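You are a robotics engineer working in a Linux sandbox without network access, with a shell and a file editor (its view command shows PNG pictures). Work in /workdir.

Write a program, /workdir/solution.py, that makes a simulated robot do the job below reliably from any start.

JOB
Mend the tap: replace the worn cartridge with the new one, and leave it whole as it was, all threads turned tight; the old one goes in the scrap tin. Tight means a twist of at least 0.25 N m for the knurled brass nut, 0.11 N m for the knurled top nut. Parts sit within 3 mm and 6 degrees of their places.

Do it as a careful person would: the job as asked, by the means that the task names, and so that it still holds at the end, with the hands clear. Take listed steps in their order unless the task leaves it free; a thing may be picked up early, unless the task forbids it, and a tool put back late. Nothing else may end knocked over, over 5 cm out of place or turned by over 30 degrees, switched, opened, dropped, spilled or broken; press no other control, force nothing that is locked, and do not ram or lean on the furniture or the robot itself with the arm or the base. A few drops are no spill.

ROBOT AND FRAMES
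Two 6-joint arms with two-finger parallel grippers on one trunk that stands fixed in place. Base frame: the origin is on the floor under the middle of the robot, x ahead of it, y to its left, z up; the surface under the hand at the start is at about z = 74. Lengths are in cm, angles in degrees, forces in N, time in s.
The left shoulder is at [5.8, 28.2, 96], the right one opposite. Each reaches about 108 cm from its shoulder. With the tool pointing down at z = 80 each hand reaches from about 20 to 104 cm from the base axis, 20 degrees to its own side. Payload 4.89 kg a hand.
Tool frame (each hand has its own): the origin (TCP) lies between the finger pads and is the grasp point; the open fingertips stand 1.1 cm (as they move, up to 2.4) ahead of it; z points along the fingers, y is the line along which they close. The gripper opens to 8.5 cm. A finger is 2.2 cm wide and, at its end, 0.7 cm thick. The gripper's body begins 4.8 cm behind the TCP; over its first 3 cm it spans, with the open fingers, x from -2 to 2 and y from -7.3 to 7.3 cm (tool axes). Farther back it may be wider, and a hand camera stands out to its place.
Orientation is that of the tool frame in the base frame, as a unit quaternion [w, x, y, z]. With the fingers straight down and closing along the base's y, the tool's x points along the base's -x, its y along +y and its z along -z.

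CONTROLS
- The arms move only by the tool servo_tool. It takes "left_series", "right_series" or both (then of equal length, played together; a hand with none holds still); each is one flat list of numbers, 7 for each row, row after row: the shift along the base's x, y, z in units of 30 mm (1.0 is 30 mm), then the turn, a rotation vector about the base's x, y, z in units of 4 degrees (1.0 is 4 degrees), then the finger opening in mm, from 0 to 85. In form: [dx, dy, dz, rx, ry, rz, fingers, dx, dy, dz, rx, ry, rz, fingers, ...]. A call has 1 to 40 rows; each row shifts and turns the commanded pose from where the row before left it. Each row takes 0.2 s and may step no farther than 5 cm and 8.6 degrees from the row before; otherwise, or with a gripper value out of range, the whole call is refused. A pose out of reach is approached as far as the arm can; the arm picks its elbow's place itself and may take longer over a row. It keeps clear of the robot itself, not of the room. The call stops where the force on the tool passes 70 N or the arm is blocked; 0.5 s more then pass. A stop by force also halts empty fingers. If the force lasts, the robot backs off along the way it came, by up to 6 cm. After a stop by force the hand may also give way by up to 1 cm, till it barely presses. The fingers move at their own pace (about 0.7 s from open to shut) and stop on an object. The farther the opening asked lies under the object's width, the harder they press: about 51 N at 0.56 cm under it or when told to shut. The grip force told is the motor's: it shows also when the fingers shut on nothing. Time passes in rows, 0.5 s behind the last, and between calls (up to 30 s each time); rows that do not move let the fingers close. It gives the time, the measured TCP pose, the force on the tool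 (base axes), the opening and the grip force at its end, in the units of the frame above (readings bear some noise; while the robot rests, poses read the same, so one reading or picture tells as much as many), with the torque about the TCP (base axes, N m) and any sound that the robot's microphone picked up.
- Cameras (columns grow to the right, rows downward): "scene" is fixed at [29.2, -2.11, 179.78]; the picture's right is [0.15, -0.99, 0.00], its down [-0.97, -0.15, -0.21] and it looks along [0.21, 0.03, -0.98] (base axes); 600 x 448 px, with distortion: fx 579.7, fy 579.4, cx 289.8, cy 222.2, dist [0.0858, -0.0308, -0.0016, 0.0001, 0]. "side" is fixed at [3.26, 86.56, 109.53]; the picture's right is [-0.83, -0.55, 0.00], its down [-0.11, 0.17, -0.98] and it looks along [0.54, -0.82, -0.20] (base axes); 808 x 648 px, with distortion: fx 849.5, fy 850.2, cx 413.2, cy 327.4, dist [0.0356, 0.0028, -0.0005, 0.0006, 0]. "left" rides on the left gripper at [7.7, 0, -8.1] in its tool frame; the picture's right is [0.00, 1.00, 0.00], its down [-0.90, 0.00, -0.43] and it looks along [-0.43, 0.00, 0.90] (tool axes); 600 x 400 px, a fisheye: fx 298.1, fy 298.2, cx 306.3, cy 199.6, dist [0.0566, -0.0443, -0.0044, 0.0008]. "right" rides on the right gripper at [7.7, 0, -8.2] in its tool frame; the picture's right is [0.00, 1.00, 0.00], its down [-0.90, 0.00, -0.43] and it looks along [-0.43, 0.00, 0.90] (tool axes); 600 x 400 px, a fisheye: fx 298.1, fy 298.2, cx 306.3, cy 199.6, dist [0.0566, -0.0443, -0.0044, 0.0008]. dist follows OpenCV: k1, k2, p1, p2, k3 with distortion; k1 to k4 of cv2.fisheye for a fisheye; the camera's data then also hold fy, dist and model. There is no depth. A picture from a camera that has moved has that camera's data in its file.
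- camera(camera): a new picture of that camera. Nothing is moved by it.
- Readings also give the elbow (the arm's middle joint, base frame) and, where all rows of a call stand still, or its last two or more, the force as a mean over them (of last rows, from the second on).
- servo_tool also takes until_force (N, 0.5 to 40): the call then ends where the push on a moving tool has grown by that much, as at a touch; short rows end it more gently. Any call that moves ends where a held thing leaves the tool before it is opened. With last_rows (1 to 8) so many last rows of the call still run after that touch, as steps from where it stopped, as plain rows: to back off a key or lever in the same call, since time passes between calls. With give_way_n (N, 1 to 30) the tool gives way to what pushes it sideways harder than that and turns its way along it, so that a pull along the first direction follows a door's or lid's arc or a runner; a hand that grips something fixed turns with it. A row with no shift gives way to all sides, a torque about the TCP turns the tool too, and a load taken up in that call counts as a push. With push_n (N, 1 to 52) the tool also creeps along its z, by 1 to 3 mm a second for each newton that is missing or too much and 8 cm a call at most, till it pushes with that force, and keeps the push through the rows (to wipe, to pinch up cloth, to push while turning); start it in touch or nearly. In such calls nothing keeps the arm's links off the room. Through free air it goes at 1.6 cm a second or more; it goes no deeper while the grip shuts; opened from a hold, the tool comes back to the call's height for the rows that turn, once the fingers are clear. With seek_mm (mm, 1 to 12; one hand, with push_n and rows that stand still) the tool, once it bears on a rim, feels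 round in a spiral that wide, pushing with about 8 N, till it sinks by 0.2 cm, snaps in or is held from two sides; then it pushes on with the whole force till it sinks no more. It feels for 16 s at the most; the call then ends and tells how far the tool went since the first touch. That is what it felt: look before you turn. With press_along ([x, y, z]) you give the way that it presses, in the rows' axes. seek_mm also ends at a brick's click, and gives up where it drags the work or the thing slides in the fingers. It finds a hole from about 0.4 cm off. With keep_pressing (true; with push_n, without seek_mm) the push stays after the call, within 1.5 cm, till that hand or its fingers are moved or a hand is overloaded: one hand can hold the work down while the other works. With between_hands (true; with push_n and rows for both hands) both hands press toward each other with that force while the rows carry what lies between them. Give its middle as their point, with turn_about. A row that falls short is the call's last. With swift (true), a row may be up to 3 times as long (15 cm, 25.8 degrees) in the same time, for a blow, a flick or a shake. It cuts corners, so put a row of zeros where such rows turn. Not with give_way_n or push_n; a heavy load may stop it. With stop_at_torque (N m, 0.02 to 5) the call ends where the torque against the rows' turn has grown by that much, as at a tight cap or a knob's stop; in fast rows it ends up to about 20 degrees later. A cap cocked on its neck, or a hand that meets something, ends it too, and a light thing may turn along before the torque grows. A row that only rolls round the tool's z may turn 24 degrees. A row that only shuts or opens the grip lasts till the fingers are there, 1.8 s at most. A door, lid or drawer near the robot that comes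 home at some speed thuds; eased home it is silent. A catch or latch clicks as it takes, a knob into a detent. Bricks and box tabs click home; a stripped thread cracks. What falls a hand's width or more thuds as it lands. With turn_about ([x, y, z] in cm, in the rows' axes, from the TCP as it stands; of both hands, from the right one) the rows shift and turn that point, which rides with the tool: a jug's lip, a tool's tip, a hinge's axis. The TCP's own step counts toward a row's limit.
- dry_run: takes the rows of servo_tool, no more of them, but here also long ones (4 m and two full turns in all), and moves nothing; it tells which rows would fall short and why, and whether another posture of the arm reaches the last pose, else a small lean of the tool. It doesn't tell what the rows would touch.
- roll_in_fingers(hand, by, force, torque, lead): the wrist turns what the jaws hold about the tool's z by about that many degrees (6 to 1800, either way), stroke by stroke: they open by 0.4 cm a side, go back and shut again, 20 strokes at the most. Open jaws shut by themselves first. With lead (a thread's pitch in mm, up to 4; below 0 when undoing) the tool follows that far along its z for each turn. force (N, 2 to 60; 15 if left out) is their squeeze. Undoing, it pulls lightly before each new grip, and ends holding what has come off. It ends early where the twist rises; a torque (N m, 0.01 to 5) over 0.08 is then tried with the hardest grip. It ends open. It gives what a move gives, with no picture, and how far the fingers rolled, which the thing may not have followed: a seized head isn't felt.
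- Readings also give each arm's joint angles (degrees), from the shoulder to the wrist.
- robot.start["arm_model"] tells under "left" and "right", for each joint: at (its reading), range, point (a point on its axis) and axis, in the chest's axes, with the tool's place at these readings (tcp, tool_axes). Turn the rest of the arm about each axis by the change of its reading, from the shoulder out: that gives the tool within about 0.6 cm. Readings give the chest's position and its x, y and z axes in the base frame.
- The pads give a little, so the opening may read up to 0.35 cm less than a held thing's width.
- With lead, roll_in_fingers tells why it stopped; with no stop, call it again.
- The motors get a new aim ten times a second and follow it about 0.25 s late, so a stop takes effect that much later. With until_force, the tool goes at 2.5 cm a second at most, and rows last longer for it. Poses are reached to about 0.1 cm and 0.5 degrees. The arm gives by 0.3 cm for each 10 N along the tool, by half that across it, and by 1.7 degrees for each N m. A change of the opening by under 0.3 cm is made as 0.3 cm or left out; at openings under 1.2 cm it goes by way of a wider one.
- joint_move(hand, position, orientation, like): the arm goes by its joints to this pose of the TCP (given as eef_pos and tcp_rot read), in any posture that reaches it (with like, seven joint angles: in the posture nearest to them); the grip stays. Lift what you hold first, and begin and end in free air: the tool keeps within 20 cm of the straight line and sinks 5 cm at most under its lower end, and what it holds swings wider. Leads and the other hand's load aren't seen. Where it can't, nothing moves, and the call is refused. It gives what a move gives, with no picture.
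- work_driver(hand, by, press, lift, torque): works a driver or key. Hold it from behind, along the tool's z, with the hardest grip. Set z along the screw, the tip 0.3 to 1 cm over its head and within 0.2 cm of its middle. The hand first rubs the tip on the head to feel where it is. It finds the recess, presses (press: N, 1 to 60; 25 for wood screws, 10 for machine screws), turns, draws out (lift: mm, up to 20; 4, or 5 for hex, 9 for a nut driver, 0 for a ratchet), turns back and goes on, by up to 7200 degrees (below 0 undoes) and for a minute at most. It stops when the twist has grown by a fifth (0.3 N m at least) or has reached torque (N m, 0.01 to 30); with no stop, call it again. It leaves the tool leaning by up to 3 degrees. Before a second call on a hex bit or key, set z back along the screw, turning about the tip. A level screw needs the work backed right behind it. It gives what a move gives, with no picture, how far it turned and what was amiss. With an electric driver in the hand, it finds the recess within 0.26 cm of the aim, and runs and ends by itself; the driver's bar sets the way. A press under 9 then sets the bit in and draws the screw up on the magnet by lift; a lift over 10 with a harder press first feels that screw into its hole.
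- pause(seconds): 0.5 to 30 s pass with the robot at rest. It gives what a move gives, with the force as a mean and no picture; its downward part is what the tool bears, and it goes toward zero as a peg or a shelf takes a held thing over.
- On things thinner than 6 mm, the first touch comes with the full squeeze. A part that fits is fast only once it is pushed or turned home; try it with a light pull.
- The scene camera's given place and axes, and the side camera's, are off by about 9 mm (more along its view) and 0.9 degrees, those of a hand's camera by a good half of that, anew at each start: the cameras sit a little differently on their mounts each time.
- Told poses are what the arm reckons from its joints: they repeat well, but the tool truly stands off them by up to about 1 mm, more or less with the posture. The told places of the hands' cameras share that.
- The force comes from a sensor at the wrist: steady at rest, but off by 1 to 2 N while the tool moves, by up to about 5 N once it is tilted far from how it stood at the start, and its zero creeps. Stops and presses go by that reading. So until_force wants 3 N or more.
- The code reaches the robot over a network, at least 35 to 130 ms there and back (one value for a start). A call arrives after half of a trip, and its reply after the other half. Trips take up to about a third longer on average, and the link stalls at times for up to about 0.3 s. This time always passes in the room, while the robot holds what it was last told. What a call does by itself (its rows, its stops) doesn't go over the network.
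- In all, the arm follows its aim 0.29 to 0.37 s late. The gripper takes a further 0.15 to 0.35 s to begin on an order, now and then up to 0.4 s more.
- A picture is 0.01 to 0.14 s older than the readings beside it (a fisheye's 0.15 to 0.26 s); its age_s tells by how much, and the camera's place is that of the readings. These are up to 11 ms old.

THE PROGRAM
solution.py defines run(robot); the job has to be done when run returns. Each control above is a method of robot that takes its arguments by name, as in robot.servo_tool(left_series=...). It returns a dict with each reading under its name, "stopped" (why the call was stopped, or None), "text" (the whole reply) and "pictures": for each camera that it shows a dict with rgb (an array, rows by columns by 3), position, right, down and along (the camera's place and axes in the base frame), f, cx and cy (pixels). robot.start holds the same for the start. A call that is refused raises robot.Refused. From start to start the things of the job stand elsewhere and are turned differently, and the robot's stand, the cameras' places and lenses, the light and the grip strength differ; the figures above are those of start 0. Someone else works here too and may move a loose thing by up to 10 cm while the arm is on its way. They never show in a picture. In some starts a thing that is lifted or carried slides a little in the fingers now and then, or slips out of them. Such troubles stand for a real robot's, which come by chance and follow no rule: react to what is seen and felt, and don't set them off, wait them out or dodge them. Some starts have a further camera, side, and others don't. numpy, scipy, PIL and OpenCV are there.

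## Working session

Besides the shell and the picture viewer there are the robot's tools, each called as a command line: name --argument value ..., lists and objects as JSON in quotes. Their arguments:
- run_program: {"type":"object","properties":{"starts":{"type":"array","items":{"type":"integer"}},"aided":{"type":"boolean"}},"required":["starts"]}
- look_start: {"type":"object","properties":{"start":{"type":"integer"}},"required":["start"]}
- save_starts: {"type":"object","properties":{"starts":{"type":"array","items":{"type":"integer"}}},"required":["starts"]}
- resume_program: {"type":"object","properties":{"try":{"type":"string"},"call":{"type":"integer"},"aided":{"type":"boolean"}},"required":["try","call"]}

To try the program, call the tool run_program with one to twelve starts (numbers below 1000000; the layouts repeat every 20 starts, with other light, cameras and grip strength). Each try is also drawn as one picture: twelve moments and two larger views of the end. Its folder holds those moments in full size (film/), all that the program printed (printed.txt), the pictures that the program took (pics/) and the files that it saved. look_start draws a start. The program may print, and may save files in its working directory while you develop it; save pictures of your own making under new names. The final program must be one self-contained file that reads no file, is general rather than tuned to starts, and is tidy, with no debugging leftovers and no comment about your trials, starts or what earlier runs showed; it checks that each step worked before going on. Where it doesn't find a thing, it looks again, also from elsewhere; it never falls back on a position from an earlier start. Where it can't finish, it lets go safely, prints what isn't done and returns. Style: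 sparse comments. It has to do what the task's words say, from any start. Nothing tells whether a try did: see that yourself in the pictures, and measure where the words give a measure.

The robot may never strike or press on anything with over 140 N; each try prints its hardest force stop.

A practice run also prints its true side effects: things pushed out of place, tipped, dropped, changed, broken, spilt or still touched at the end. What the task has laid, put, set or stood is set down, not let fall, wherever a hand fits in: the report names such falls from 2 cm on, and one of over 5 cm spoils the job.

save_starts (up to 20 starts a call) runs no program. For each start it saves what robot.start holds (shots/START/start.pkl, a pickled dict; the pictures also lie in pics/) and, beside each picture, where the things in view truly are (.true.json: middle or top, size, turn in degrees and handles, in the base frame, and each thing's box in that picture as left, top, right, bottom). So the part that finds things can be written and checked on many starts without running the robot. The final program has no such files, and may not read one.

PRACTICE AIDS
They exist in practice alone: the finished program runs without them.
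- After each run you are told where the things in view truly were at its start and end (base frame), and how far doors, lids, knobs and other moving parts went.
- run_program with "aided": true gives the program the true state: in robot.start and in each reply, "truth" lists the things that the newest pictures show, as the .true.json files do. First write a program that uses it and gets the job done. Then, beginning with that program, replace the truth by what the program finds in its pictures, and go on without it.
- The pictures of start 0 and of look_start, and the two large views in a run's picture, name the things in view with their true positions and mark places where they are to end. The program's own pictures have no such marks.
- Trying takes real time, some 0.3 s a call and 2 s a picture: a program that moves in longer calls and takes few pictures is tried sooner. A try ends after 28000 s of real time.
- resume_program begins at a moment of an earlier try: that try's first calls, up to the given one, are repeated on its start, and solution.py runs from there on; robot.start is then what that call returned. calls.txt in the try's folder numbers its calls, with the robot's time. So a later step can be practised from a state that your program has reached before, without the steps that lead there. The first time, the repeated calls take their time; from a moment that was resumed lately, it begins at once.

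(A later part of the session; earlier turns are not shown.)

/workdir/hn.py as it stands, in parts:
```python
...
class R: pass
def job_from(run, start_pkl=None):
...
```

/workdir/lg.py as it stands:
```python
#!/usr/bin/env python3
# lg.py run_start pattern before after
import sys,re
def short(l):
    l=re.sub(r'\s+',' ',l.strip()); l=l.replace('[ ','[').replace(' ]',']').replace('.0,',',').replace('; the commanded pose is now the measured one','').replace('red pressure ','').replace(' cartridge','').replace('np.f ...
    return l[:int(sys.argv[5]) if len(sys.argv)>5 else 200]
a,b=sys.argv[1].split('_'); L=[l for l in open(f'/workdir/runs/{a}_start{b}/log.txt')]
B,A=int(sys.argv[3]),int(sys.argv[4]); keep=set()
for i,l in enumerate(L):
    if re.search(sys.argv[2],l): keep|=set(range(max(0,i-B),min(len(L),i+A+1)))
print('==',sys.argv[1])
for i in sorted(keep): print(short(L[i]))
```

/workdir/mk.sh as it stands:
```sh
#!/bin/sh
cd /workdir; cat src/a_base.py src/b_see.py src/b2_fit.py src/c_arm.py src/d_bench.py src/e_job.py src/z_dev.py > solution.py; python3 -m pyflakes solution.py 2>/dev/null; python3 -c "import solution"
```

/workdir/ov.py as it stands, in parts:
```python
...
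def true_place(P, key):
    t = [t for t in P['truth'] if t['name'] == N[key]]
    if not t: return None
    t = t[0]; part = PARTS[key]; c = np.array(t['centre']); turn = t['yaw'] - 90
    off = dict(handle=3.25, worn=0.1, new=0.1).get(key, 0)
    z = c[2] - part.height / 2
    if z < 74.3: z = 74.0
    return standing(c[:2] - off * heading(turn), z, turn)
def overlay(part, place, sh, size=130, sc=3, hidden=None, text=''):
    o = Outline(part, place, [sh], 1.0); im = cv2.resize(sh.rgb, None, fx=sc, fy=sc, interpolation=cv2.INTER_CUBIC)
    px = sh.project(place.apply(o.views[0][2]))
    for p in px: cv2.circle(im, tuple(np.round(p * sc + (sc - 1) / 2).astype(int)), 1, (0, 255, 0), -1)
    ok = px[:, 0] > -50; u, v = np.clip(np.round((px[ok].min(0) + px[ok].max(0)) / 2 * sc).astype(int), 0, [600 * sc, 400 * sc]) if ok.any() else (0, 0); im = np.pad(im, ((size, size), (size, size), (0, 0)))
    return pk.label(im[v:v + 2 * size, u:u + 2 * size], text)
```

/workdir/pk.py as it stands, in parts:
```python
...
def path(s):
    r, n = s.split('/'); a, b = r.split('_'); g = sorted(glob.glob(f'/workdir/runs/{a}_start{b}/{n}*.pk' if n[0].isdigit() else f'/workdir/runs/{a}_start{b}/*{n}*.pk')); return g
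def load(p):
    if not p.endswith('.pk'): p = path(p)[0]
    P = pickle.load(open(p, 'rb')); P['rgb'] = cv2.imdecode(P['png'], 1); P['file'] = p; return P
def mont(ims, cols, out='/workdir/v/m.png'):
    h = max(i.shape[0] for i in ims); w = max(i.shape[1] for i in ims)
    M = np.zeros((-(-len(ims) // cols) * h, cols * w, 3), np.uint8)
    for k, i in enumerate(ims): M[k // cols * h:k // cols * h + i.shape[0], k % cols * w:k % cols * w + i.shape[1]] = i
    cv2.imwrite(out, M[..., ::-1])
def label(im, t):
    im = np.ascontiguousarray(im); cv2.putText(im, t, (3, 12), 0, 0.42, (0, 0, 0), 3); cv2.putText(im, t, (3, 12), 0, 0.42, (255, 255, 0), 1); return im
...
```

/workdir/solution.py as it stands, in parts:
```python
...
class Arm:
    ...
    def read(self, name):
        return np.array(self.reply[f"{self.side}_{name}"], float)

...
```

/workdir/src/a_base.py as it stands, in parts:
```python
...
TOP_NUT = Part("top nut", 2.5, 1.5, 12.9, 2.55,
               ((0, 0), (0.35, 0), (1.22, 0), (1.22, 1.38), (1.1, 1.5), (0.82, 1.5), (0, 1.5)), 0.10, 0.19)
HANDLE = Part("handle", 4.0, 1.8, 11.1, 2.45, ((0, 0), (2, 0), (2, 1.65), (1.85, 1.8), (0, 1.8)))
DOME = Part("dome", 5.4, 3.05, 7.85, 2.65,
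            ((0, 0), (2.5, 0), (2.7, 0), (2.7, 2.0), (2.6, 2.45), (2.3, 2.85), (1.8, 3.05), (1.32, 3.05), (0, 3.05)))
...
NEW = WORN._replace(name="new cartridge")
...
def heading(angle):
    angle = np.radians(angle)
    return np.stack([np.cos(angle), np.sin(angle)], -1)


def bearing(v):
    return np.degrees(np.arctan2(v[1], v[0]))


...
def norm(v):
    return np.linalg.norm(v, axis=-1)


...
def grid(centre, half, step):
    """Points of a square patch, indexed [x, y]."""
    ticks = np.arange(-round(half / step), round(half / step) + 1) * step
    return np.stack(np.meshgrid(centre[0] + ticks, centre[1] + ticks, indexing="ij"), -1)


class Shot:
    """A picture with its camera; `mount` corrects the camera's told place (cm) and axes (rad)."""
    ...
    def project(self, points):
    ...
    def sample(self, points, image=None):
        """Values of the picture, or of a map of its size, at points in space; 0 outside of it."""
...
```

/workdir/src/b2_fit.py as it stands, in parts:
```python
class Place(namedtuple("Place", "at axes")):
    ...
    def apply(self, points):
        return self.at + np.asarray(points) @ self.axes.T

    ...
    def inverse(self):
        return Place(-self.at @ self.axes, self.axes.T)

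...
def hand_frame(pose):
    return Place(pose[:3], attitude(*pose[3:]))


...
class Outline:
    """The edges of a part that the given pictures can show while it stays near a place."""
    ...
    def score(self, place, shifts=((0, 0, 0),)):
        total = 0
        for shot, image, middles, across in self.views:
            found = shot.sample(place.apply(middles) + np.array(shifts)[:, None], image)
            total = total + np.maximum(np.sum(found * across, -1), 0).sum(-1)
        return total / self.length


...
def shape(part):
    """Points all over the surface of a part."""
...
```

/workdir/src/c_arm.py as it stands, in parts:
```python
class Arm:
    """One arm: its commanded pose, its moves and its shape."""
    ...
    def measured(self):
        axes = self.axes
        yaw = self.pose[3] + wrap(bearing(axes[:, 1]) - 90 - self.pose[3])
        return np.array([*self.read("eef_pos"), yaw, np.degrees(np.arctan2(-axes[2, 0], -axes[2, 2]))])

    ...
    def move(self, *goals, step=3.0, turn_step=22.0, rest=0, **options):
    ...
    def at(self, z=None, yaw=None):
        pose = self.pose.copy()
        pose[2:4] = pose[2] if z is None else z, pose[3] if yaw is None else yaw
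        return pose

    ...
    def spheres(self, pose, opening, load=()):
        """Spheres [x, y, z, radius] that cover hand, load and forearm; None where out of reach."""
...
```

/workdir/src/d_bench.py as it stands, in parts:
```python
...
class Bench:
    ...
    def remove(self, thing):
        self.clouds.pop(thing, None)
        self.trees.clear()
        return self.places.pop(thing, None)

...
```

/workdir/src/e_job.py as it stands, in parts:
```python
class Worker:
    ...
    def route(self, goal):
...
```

View /workdir/v/m.png

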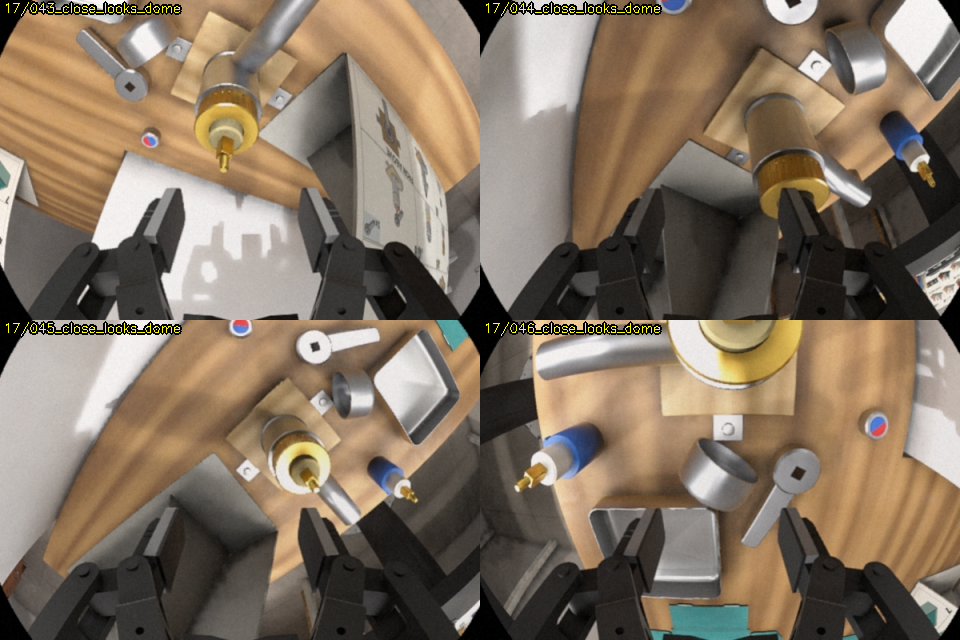

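```bash
cd /workdir && cat > t_x.py <<'E'
from hn import *
import pk
job,shots=job_from('019_17')
for n in ('042','043','044','045'):
    P=pk.load('019_17/'+n); print(n,P['pose'],[(t['name'],t['centre'],t['yaw']) for t in P['truth'] if 'leaf' in t['name']])
b=job.bench; print(b.places['leaflet'].at,b.places['leaflet'].turn)
for p in (TOP_NUT,HANDLE,DOME): b.remove(p)
job.arm.opening=6
P=[pk.load('019_17/'+n)['pose'] for n in ('042','043','044','045')]
from scipy.spatial import cKDTree
T=cKDTree(b.clouds['leaflet'])
for a,c in zip(P,P[1:]):
    job.arm.pose=a; r=[a]+job.route(c); print('route',np.array(r))
    for u,v in zip(r,r[1:]):
        for p in np.linspace(u,v,6):
            s=job.arm.spheres(p,6); d=T.query(s[:,:3])[0]-s[:,3]; i=d.argmin(); print('  ',p,round(d[i],2),i,len(s),s[i])
E
python3 t_x.py; grep -n "leaflet" runs/019_start17/*.txt | grep -v log.txt | cut -c1-250 | head; ls runs/019_start17 | grep -v pk
```

```text
042 [ 78.82   2.7   87.61 -60.4  -20.09] [('leaflet', [74.4, 31.5, 88.3], -98.0)]
043 [71.29  3.36 92.4  29.91 20.15] [('leaflet', [74.4, 31.5, 88.3], -98.0)]
044 [ 78.84   2.65  87.65 119.93  20.02] [('leaflet', [74.4, 31.5, 88.3], -98.0)]
045 [ 76.63   6.52  93.47 134.87   0.11] [('leaflet', [73.8, 32.2, 88.3], -99.0)]
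[74.5 32.  74. ] -7.75
route [[ 78.82   2.7   87.61 -60.4  -20.09]
 [ 74.53  -2.95  92.4  -15.25   0.03]
 [ 71.29   3.36  92.4   29.91  20.15]]
   [ 78.82   2.7   87.61 -60.4  -20.09] 3.46 42 60 [76.64  6.54 98.81  2.2 ]
   [ 77.96   1.57  88.57 -51.37 -16.07] 3.47 42 60 [74.72  5.63 99.43  2.2 ]
   [ 77.1    0.44  89.53 -42.34 -12.04] 4.4 42 60 [ 72.71   4.45 100.     2.2 ]
   [ 76.25  -0.69  90.48 -33.31  -8.02] 6.08 42 60 [ 70.68   2.97 100.51   2.2 ]
   [ 75.39  -1.82  91.44 -24.28  -4.  ] 7.61 10 60 [77.88  2.65 97.63  1.8 ]
   [ 74.53  -2.95  92.4  -15.25   0.03] 7.61 10 60 [75.87  1.97 98.6   1.8 ]
   [ 74.53  -2.95  92.4  -15.25   0.03] 7.61 10 60 [75.87  1.97 98.6   1.8 ]
   [73.88 -1.69 92.4  -6.22  4.05] 5.81 10 60 [74.    3.43 98.58  1.8 ]
   [73.23 -0.42 92.4   2.81  8.08] 4.65 10 60 [72.11  4.63 98.54  1.8 ]
   [72.59  0.84 92.4  11.84 12.1 ] 3.97 10 60 [70.27  5.56 98.46  1.8 ]
   [71.94  2.1  92.4  20.87 16.13] 3.77 10 60 [68.51  6.25 98.36  1.8 ]
   [71.29  3.36 92.4  29.91 20.15] 3.88 9 60 [67.67  6.59 96.56  1.6 ]
route [[ 71.29   3.36  92.4   29.91  20.15]
 [ 75.06   3.    92.4   74.92  20.09]
 [ 78.84   2.65  92.4  119.93  20.02]
 [ 78.84   2.65  87.65 119.93  20.02]]
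   [71.29  3.36 92.4  29.91 20.15] 3.88 9 60 [67.67  6.59 96.56  1.6 ]
   [72.05  3.29 92.4  38.91 20.14] 4.36 9 60 [67.97  5.91 96.56  1.6 ]
   [72.8   3.22 92.4  47.91 20.12] 4.92 9 60 [68.36  5.17 96.56  1.6 ]
   [73.56  3.15 92.4  56.91 20.11] 5.35 32 60 [ 71.35   3.42 102.91   2.4 ]
   [74.31  3.08 92.4  65.91 20.1 ] 5.59 0 60 [71.72  5.49 91.31  0.5 ]
   [75.06  3.   92.4  74.92 20.09] 5.86 0 60 [72.13  4.98 91.31  0.5 ]
   [75.06  3.   92.4  74.92 20.09] 5.86 0 60 [72.13  4.98 91.31  0.5 ]
   [75.82  2.93 92.4  83.92 20.07] 6.2 0 60 [72.61  4.43 91.31  0.5 ]
   [76.58  2.86 92.4  92.92 20.06] 6.62 0 60 [73.17  3.84 91.31  0.5 ]
   [ 77.33   2.79  92.4  101.92  20.05] 7.11 0 60 [73.82  3.22 91.31  0.5 ]
   [ 78.09   2.72  92.4  110.92  20.03] 7.68 0 60 [74.55  2.59 91.31  0.5 ]
   [ 78.84   2.65  92.4  119.93  20.02] 7.74 15 60 [81.17  5.31 91.31  0.5 ]
   [ 78.84   2.65  92.4  119.93  20.02] 7.74 15 60 [81.17  5.31 91.31  0.5 ]
   [ 78.84   2.65  91.45 119.93  20.02] 7.56 15 60 [81.17  5.31 90.36  0.5 ]
   [ 78.84   2.65  90.5  119.93  20.02] 7.38 15 60 [81.17  5.31 89.41  0.5 ]
   [ 78.84   2.65  89.55 119.93  20.02] 7.21 15 60 [81.17  5.31 88.46  0.5 ]
   [ 78.84   2.65  88.6  119.93  20.02] 7.02 15 60 [81.17  5.31 87.51  0.5 ]
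   [ 78.84   2.65  87.65 119.93  20.02] 6.85 15 60 [81.17  5.31 86.56  0.5 ]
route [[ 78.84   2.65  87.65 119.93  20.02]
 [ 77.73   4.58  93.47 127.4   10.06]
 [ 76.63   6.52  93.47 134.87   0.11]]
   [ 78.84   2.65  87.65 119.93  20.02] 6.85 15 60 [81.17  5.31 86.56  0.5 ]
   [ 78.62   3.04  88.81 121.42  18.03] 6.59 15 60 [80.9   5.73 87.68  0.5 ]
   [ 78.4    3.42  89.98 122.91  16.04] 6.32 15 60 [80.63  6.14 88.81  0.5 ]
   [ 78.18   3.81  91.14 124.41  14.05] 6.08 15 60 [80.36  6.55 89.94  0.5 ]
   [ 77.96   4.2   92.31 125.9   12.05] 5.85 15 60 [80.09  6.96 91.06  0.5 ]
   [ 77.73   4.58  93.47 127.4   10.06] 5.59 32 60 [ 75.61   4.07 103.98   2.4 ]
   [ 77.73   4.58  93.47 127.4   10.06] 5.59 32 60 [ 75.61   4.07 103.98   2.4 ]
   [ 77.51   4.97  93.47 128.89   8.07] 4.85 32 60 [ 75.18   4.68 103.95   2.4 ]
   [ 77.29   5.36  93.47 130.38   6.08] 4.12 32 60 [ 74.73   5.29 103.9    2.4 ]
   [ 77.07   5.75  93.47 131.88   4.09] 3.39 32 60 [ 74.27   5.87 103.84   2.4 ]
   [ 76.85   6.13  93.47 133.37   2.1 ] 2.69 32 60 [ 73.8    6.45 103.76   2.4 ]
   [ 76.63   6.52  93.47 134.87   0.11] 1.96 30 60 [ 76.16   9.83 103.67   2.4 ]
calls.txt
film
film.png
log.txt
pics
printed.txt
solution.py
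```

```bash
cd /workdir && grep -n " 29[4-9]\.\| 30[01]\." runs/019_start17/calls.txt | cut -c1-420; python3 - <<'E'
import pk
P=pk.load('019_17/044'); print([t for t in P['truth'] if 'leaf' in t['name']])
P=pk.load('019_17/045'); print([t for t in P['truth'] if 'leaf' in t['name']])
E
ls runs/019_start17/film; cat ov.py | head -40
```

```text
159:159 296.7 s servo_tool
160:160 296.8 s camera
161:161 299.1 s servo_tool
162:162 299.3 s camera
[{'name': 'leaflet', 'centre': [74.4, 31.5, 88.3], 'size': [42.0, 14.5, 28.7], 'yaw': -98.0, 'tilt': 0, 'foot_top_z': [74.0, 102.7]}]
[{'name': 'leaflet', 'centre': [73.8, 32.2, 88.3], 'size': [42.0, 14.5, 28.7], 'yaw': -99.0, 'tilt': 0, 'foot_top_z': [74.0, 102.7]}]
00_0s.png
01_34s.png
02_71s.png
03_94s.png
04_132s.png
05_185s.png
06_276s.png
07_381s.png
08_534s.png
09_625s.png
10_733s.png
11_821s.png
import pk, tl, numpy as np, cv2
G = tl.build(['a_base','b_see','b2_fit']); globals().update(G)
np.set_printoptions(precision=2, suppress=True, linewidth=200)
PARTS = dict(top=TOP_NUT, handle=HANDLE, dome=DOME, brass=BRASS_NUT, pressure=RING, worn=WORN, new=NEW)
N = dict(top='knurled top nut', handle='chrome handle', dome='chrome dome', brass='knurled brass nut', pressure='red pressure ring', worn='worn cartridge', new='new cartridge')
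def true_place(P, key):
    t = [t for t in P['truth'] if t['name'] == N[key]]
    if not t: return None
    t = t[0]; part = PARTS[key]; c = np.array(t['centre']); turn = t['yaw'] - 90
    off = dict(handle=3.25, worn=0.1, new=0.1).get(key, 0)
    z = c[2] - part.height / 2
    if z < 74.3: z = 74.0
    return standing(c[:2] - off * heading(turn), z, turn)
def overlay(part, place, sh, size=130, sc=3, hidden=None, text=''):
    o = Outline(part, place, [sh], 1.0); im = cv2.resize(sh.rgb, None, fx=sc, fy=sc, interpolation=cv2.INTER_CUBIC)
    px = sh.project(place.apply(o.views[0][2]))
    for p in px: cv2.circle(im, tuple(np.round(p * sc + (sc - 1) / 2).astype(int)), 1, (0, 255, 0), -1)
    ok = px[:, 0] > -50; u, v = np.clip(np.round((px[ok].min(0) + px[ok].max(0)) / 2 * sc).astype(int), 0, [600 * sc, 400 * sc]) if ok.any() else (0, 0); im = np.pad(im, ((size, size), (size, size), (0, 0)))
    return pk.label(im[v:v + 2 * size, u:u + 2 * size], text)
```

View /workdir/start0/pics/000_side.png

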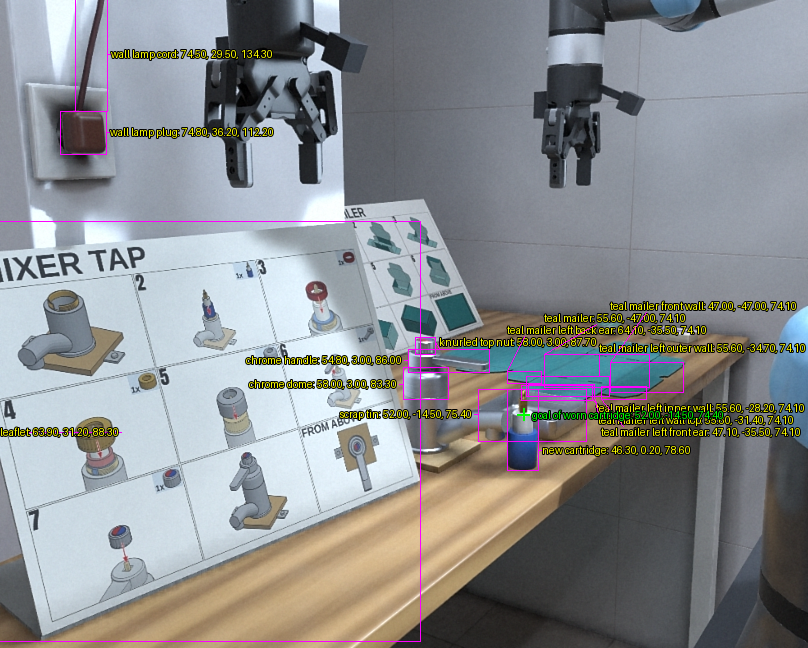

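```bash
cd /workdir && cat > t_x.py <<'E'
from hn import *
import pk
ims=[]
for n in range(20):
    st=pickle.load(open(f'shots/{n}/start.pkl','rb'))
    if 'side' not in st['pictures']: continue
    r=R(); r.start=st; sh=Shot(st['pictures']['side'])
    for side in ('right','left'):
        arm=Arm(r,side); F=hand_frame(arm.pose); c=sh.project(F.apply([0,0,-9]))
        view=F.inverse().apply(sh.place); ang=bearing(view)
        if c[0]<60 or c[0]>sh.rgb.shape[1]-60 or c[1]<30 or c[1]>sh.rgb.shape[0]-60: continue
        # rectify onto the plane through the tool axis facing the camera
        u=np.array([-view[1],view[0],0]); u/=norm(u); g=grid((0,-9),13,0.08); P=F.apply(g[...,:1]*u+g[...,1:]*[0,0,1]); im=np.clip((sh.sample(P)/255)**0.55*255,0,255).astype(np.uint8).transpose(1,0,2).copy()
        s=arm.spheres(arm.pose,8.5)
        for p,rad in zip(F.inverse().apply(s[:44,:3]),s[:44,3]): cv2.circle(im,(int((p@u+13)/0.08),int((p[2]+22)/0.08)),int(rad/0.08),(0,255,0),1)
        ims.append(pk.label(im,f'{n} {side} {ang:.0f} d{norm(view):.0f}'))
print(len(ims)); pk.mont(ims[:12],4)
E
python3 t_x.py
```

```text
24
```

View /workdir/v/m.png

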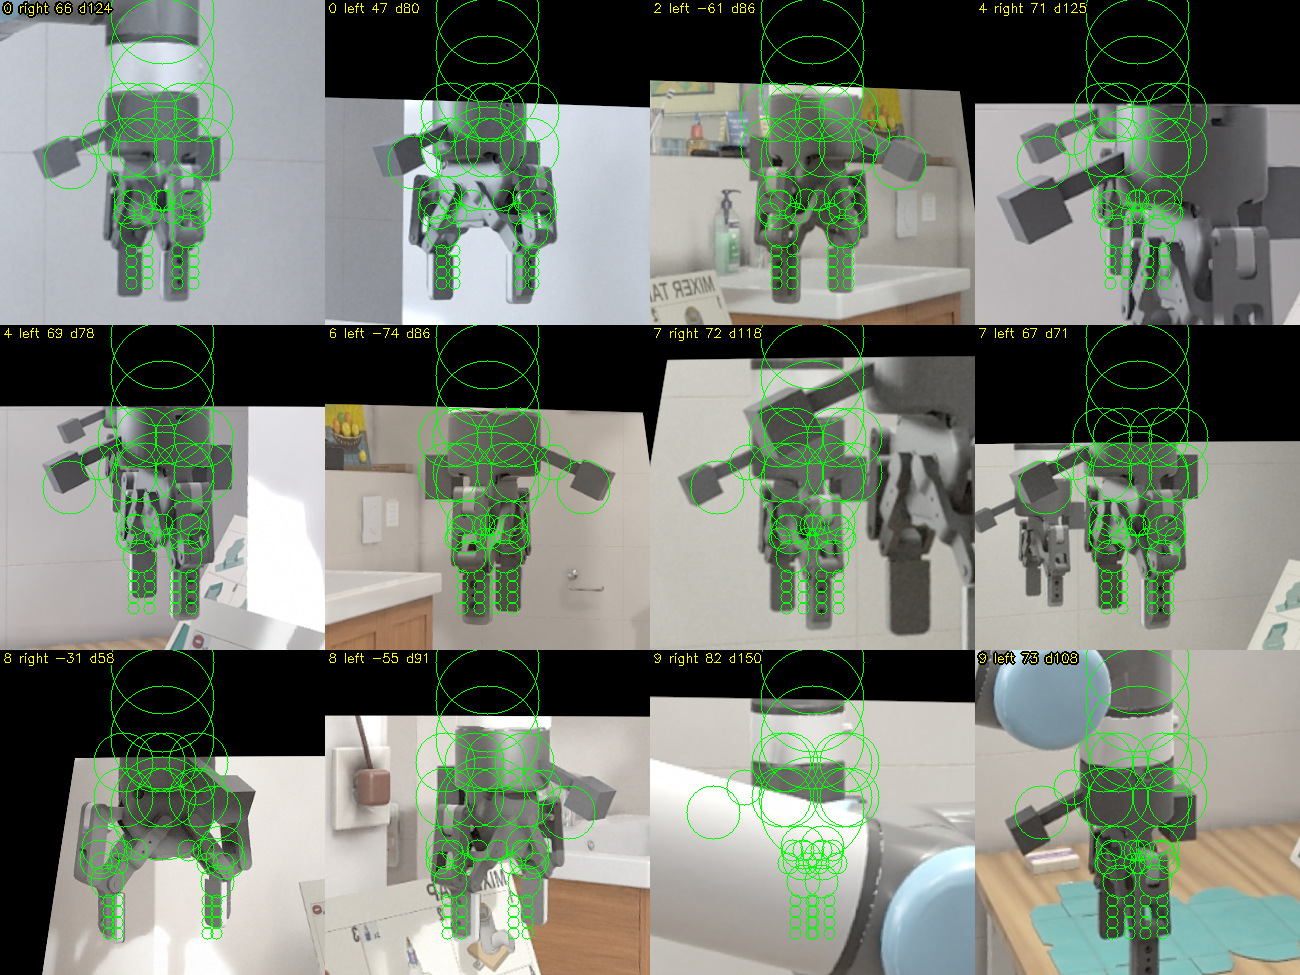

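```bash
cd /workdir && cat src/a_base.py src/b_see.py src/b2_fit.py src/c_arm.py src/d_bench.py > solution.py && cat >> solution.py <<'E'

def run(robot):
    arm = Arm(robot, "right"); idle = Arm(robot, "left")
    idle.move(idle.at(z=116)); idle.move([32, 48, 116, 0, 0]); arm.move(arm.at(z=116))
    def end():
        t = [t for t in robot.camera(camera="scene")["truth"] if t["name"] == "leaflet"]
        t = sorted(t, key=lambda t: abs(t["centre"][1] - 31))[0]; a = t["yaw"] + 90
        return np.array(t["centre"][:2]) - 21 * heading(a + 90) + 0.45 * heading(a), a + 90
    arm.opening = 6.0
    e, d = end()
    for rel, depth, dist in ((0, 9.2, 5.5), (0, 9.2, 4.8), (0, 6.5, 2.5), (0, 14, 4.8), (40, 9.2, 5.0), (-40, 9.2, 5.0), (-90, 9.2, 5.8), (-90, 3, 4), (-180, 11, 9.2), (-140, 11, 7.5)):
        z = 102.7 - depth; yaw = d + rel
        far = [*(e - 14 * heading(d)), z, yaw, 0]
        arm.move([far[0], far[1], max(arm.pose[2], 100), arm.pose[3], 0], [far[0], far[1], 100, yaw, 0], far)
        arm.move([*(e - (dist + 3) * heading(d)), z, yaw, 0]); arm.move([*(e - dist * heading(d)), z, yaw, 0], step=0.5, rest=2); got = arm.measured(); arm.move(far)
        e2, d2 = end(); print(rel, depth, "dist", round(float((e - got[:2]) @ heading(d)), 2), "pushed", round(float((e2 - e) @ heading(d)), 2), (e2 - e).round(1), d2 - d)
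        e, d = e2, d2
E
python3 -c "import solution"
```

```text
(no output)
```

run_program --starts '[17]' --aided true

```text
start 17: the program crashed; ended at 7 s after 4 calls; force stops 0; side effects: none; picture: runs/020_start17/film.png
truly, at the start (base frame, cm): new cartridge middle [60.6, -3.7, 78.6], turned -132.0 degrees; chrome handle middle [69.8, 3.0, 86.0], turned -90.0 degrees; chrome dome middle [73.0, 3.0, 83.3], turned -90.0 degrees; knurled top nut middle [73.0, 3.0, 87.7], turned -90.0 degrees; scrap tin top [67.0, -14.5, 74.4], turned -90.0 degrees; leaflet middle [74.4, 31.5, 88.3], turned -98.0 degrees; scrap tin middle [67.0, -14.5, 75.4], turned -90.0 degrees; teal mailer left inner wall middle [70.6, -28.2, 74.1], turned to 0.0 degrees (shut 90.0, open 0.0); teal mailer left front ear middle [62.1, -35.5, 74.1], turned to -0.0 degrees (shut 90.0, open 0.0); teal mailer left wall top middle [70.6, -31.4, 74.1], turned to 0.0 degrees (shut 90.0, open 0.0); teal mailer left outer wall middle [70.6, -34.7, 74.1], turned to -0.0 degrees (shut 90.0, open 0.0); wall lamp plug middle [89.8, 36.2, 112.2], turned -90.0 degrees; teal mailer left back ear middle [79.1, -35.5, 74.1], turned to 0.0 degrees (shut 90.0, open 0.0); teal mailer front wall middle [62.0, -47.0, 74.1], turned to 0.0 degrees (shut 90.0, open 0.0); teal mailer middle [70.6, -47.0, 74.1], turned -90.0 degrees; teal mailer back wall middle [79.2, -47.0, 74.1], turned to -0.0 degrees (shut 90.0, open 0.0)
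truly, at the end (base frame, cm): new cartridge middle [60.6, -3.7, 78.6], turned -132.0 degrees; chrome handle middle [69.8, 3.0, 86.0], turned -90.0 degrees; chrome dome middle [73.0, 3.0, 83.3], turned -90.0 degrees; knurled top nut middle [73.0, 3.0, 87.7], turned -90.0 degrees; scrap tin top [67.0, -14.5, 74.4], turned -90.0 degrees; scrap tin middle [67.0, -14.5, 75.4], turned -90.0 degrees; teal mailer left inner wall middle [70.6, -28.2, 74.1], turned to 0.0 degrees (shut 90.0, open 0.0); teal mailer left front ear middle [62.1, -35.5, 74.1], turned to -0.0 degrees (shut 90.0, open 0.0); teal mailer left wall top middle [70.6, -31.4, 74.1], turned to 0.0 degrees (shut 90.0, open 0.0)
truly, parts that move: teal mailer left inner wall turns from 90 (shut) to 0 (open) degrees: 0 at the start, 0 to 0 on the way, 0 at the end; teal mailer left front ear turns from 90 (shut) to 0 (open) degrees: -0 at the start, -0 to -0 on the way, -0 at the end; teal mailer left wall top turns from 90 (shut) to 0 (open) degrees: 0 at the start, 0 to 0 on the way, 0 at the end; teal mailer left outer wall turns from 90 (shut) to 0 (open) degrees: -0 at the start, -0 to -0 on the way, -0 at the end; teal mailer left back ear turns from 90 (shut) to 0 (open) degrees: 0 at the start, 0 to 0 on the way, 0 at the end; teal mailer front wall turns from 90 (shut) to 0 (open) degrees: 0 at the start, 0 to 0 on the way, 0 at the end; teal mailer back wall turns from 90 (shut) to 0 (open) degrees: -0 at the start, -0 to -0 on the way, -0 at the end; teal mailer left lid wing turns from 90 (shut) to 0 (open) degrees: 0 at the start, 0 to 0 on the way, 0 at the end
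Traceback (most recent call last):
  File "solution.py", line 855, in run
    e, d = end()
           ~~~^^
  File "solution.py", line 852, in end
    t = sorted(t, key=lambda t: abs(t["centre"][1] - 31))[0]; a = t["yaw"] + 90
        ~~~~~~~~~~~~~~~~~~~~~~~~~~~~~~~~~~~~~~~~~~~~~~~~~^^^
IndexError: list index out of range
```

```bash
cd /workdir && python3 - <<'E'
s=open('solution.py').read()
s=s.replace('''        t = [t for t in robot.camera(camera="scene")''','''        arm.move(arm.at(z=116)); arm.move([58.5, 18.75, 116, 0, 5], rest=1)
        t = [t for t in robot.camera(camera="right")''').replace("arm.move([far[0], far[1], max(arm.pose[2], 100), arm.pose[3], 0], [far[0], far[1], 100, yaw, 0], far)","arm.move([far[0], far[1], 116, yaw, 0]); arm.move(far)")
open('solution.py','w').write(s)
E
```

```text
(no output)
```

run_program --starts '[17]' --aided true

```text
start 17: the program ran to its end; ended at 169 s after 85 calls; force stops 0; side effects: none; picture: runs/021_start17/film.png
truly, at the start (base frame, cm): new cartridge middle [60.6, -3.7, 78.6], turned -132.0 degrees; chrome handle middle [69.8, 3.0, 86.0], turned -90.0 degrees; chrome dome middle [73.0, 3.0, 83.3], turned -90.0 degrees; knurled top nut middle [73.0, 3.0, 87.7], turned -90.0 degrees; scrap tin top [67.0, -14.5, 74.4], turned -90.0 degrees; leaflet middle [74.4, 31.5, 88.3], turned -98.0 degrees; scrap tin middle [67.0, -14.5, 75.4], turned -90.0 degrees; teal mailer left inner wall middle [70.6, -28.2, 74.1], turned to 0.0 degrees (shut 90.0, open 0.0); teal mailer left front ear middle [62.1, -35.5, 74.1], turned to -0.0 degrees (shut 90.0, open 0.0); teal mailer left wall top middle [70.6, -31.4, 74.1], turned to 0.0 degrees (shut 90.0, open 0.0); teal mailer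 left outer wall middle [70.6, -34.7, 74.1], turned to -0.0 degrees (shut 90.0, open 0.0); wall lamp plug middle [89.8, 36.2, 112.2], turned -90.0 degrees; teal mailer left back ear middle [79.1, -35.5, 74.1], turned to 0.0 degrees (shut 90.0, open 0.0); teal mailer front wall middle [62.0, -47.0, 74.1], turned to 0.0 degrees (shut 90.0, open 0.0); teal mailer middle [70.6, -47.0, 74.1], turned -90.0 degrees; teal mailer back wall middle [79.2, -47.0, 74.1], turned to -0.0 degrees (shut 90.0, open 0.0)
truly, at the end (base frame, cm): new cartridge middle [60.6, -3.7, 78.6], turned -132.0 degrees; chrome handle middle [69.8, 3.0, 86.0], turned -91.0 degrees; chrome dome middle [73.0, 3.0, 83.3], turned -90.0 degrees; knurled top nut middle [73.0, 3.0, 87.7], turned -86.0 degrees; scrap tin top [67.0, -14.5, 74.4], turned -90.0 degrees; wall lamp plug middle [89.8, 36.2, 112.2], turned -90.0 degrees; wall lamp cord middle [89.5, 29.5, 134.3]; leaflet middle [74.7, 32.6, 88.3], turned -97.0 degrees
truly, parts that move: teal mailer left inner wall turns from 90 (shut) to 0 (open) degrees: 0 at the start, 0 to 0 on the way, 0 at the end; teal mailer left front ear turns from 90 (shut) to 0 (open) degrees: -0 at the start, -0 to -0 on the way, -0 at the end; teal mailer left wall top turns from 90 (shut) to 0 (open) degrees: 0 at the start, 0 to 0 on the way, 0 at the end; teal mailer left outer wall turns from 90 (shut) to 0 (open) degrees: -0 at the start, -0 to -0 on the way, -0 at the end; teal mailer left back ear turns from 90 (shut) to 0 (open) degrees: 0 at the start, 0 to 0 on the way, 0 at the end; teal mailer front wall turns from 90 (shut) to 0 (open) degrees: 0 at the start, 0 to 0 on the way, 0 at the end; teal mailer back wall turns from 90 (shut) to 0 (open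) degrees: -0 at the start, -0 to -0 on the way, -0 at the end; teal mailer left lid wing turns from 90 (shut) to 0 (open) degrees: 0 at the start, 0 to 0 on the way, 0 at the end
0 9.2 dist 5.51 pushed 0.0 [0. 0.] 0.0
0 9.2 dist 4.78 pushed 0.0 [0. 0.] 0.0
0 6.5 dist 2.48 pushed 0.0 [0. 0.] 0.0
0 14 dist 4.72 pushed 0.51 [0.1 0.5] 0.0
40 9.2 dist 4.9 pushed 0.0 [0. 0.] 0.0
-40 9.2 dist 4.85 pushed 0.0 [0. 0.] 0.0
-90 9.2 dist 5.65 pushed 0.63 [0.6 0.6] 1.0
-90 3 dist 3.79 pushed 0.0 [0. 0.] 0.0
-180 11 dist 8.93 pushed 0.0 [0. 0.] 0.0
-140 11 dist 7.25 pushed 0.0 [0. 0.] 0.0
```

```bash
cd /workdir && ./mk.sh; python3 lg.py 019_10 'INJECT handle' 4 34 170 | tail -42
```

```text
== 019_10
[751.4] pic 097_close_looks_handle [87.15 -2.54 84.44 135.23 0.36]
[751.4] inspect handle [86.89 -2.62 73.96] (([88.76, -0.88, 73.91]), ([-0.03, 0.01, 1.]), (-136.8016419055648)) 0.50
[751.4] rearrange handle 0 [88.33 -0.98 76.54 15. 15.] [(0, 0, 6.5)] [63.54 23.35 76.54 30. 15.]
[765.6] pic 098_gripped_handle [88.35 -0.96 76.51 14.81 15.15] handle(86.2, -3.1, 74.9, -47, 0)
[767.1] INJECT handle [15.24 -13.91 6.91 14.81 15.15]
[767.1] SETBACK it slipped out of the fingers
[773.0] pic 099_overview [56.6 25.82 111.95 0.19 12.17] handle(86.1, -3, 74.9, -40, 0)
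[775.3] pic 100_overview [58.79 10.65 111.93 0.23 4.7]
[777.6] pic 101_overview [64.81 -3.31 109.99 0.21 4.81]
[777.6] find_leaflet [78.08 44.18] -5.50 0.60
[777.6] find_wall [102.58 26.43] 0.00 0.47
[777.6] find_tin [67.08 -4.57] 0.00 0.94
[777.6] still worn 0.42
[777.6] still top nut 0.51
[777.6] suspect handle [109.08 54.93] 0.26 [108.95 54.3 73.88] 0.43 0.18
[777.6] suspect handle [111.33 52.18] 0.25 [111.16 55.51 75.82] 178.71 0.19
[777.6] suspect handle [112.83 38.43] 0.25 [112.38 37.74 74.12] 3.37 0.15
[777.6] suspect handle [103.83 34.43] 0.25 [105.03 34.32 75.58] 167.15 0.21
[777.6] suspect handle [110.33 48.68] 0.22 [107.91 50.77 73.67] 6.44 0.16
[777.6] suspect handle [113.83 32.93] 0.21 [118.87 33.21 74.85] 16.44 0.19
[777.6] inspect handle [103.07 33.13 73.96] None 0
[788.2] pic 102_close_looks_handle [73.04 13.04 96.57 -89.51 -0.]
[791.8] pic 103_close_looks_handle [69.92 13.02 96. 0.21 19.92]
[795.3] pic 104_close_looks_handle [73.08 9.87 95.94 90.1 20.2]
[798.4] pic 105_close_looks_handle [73.05 12.98 96.4 165.07 0.04]
[798.4] perched handle (([73.09, 14. , 86.09]), (3.3053834995113394), (88.93594472737004)) 0.22
[805.4] pic 106_overview_handle [74.7 -1.31 109.84 75.26 4.95]
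[808.5] pic 107_overview_handle [52.73 -9.31 109.88 0.21 4.81]
[808.5] suspect handle [46.08 55.68] 0.19 [46.38 56.84 76.36] 177.04 0.15
[808.5] suspect handle [49.58 56.43] 0.19 [46.3 57.08 76.16] 176.02 0.15
[808.5] suspect handle [42.58 57.43] 0.17 [46.2 57.65 75.81] 176.87 0.16
[808.5] suspect handle [109.08 54.93] 0.16 [111.9 56.07 75.21] 170.33 0.14
[808.5] suspect handle [110.58 49.43] 0.16 [115.06 52.82 73.59] 10.50 0.16
[808.5] suspect handle [104.08 34.43] 0.16 [104.79 34.69 75.7] 178.54 0.17
[808.5] SETBACK the handle is not to be seen
[822.9] pic 108_overview [56.71 25.86 111.91 -0.05 12.17]
[825.2] pic 109_overview [58.8 10.68 111.92 0.23 5.04]
[827.5] pic 110_overview [64.76 -3.34 109.93 0.23 5.16]
[827.5] find_leaflet [78.08 44.18] -5.50 0.60
```

```bash
cd /workdir && for d in runs/01[4-9]_start*; do n=$(ls $d/*overview*.pk 2>/dev/null | wc -l); echo -n "$(basename $d):$n "; done; echo; ls runs/013_start11 | head -5; du -sh runs; df -h . | tail -1
```

```text
014_start0:6 014_start10:6 014_start12:6 014_start13:6 014_start2:6 014_start3:6 014_start4:9 014_start5:6 014_start6:6 014_start7:6 014_start8:3 014_start9:6 015_start0:0 016_start4:47 016_start8:47 017_start0:47 017_start12:11 017_start13:62 017_start2:56 017_start5:53 017_start9:65 018_start1:47 018_start12:53 018_start13:47 018_start14:50 018_start15:47 018_start16:56 018_start2:74 018_start4:53 019_start10:71 019_start16:53 019_start17:47 019_start18:76 019_start19:50 019_start3:71 019_start6:47 019_start7:65 
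000_find_tap.pk
001_find_tap.pk
002_overview.pk
003_overview.pk
004_overview.pk
3.3G	runs
/dev/vda        252G  4.8G   77G   6% /
```

```bash
cd /workdir && ls runs/019_start16 | grep close_looks_new | head -4 | tr '\n' ' '; cat > t_x.py <<'E'
from ov import *
fs=pk.path('019_16/close_looks_new')[:4]; Ps=[pk.load(f) for f in fs]; shots=[Shot(P,P['mount']) for P in Ps]
pl=[true_place(P,'new') for P in Ps]; pl=[p for p in pl if p is not None][0]
ims=[]
for sh in shots:
    o=Outline(NEW,pl,[sh],1.0); ims.append(overlay(NEW,pl,sh,220,2,text='%.2f len %.0f'%(o.score(pl)[0],o.length)))
pk.mont(ims,len(ims))
E
python3 t_x.py
```

```text
068_close_looks_new.pk 069_close_looks_new.pk 070_close_looks_new.pk 071_close_looks_new.pk 
```

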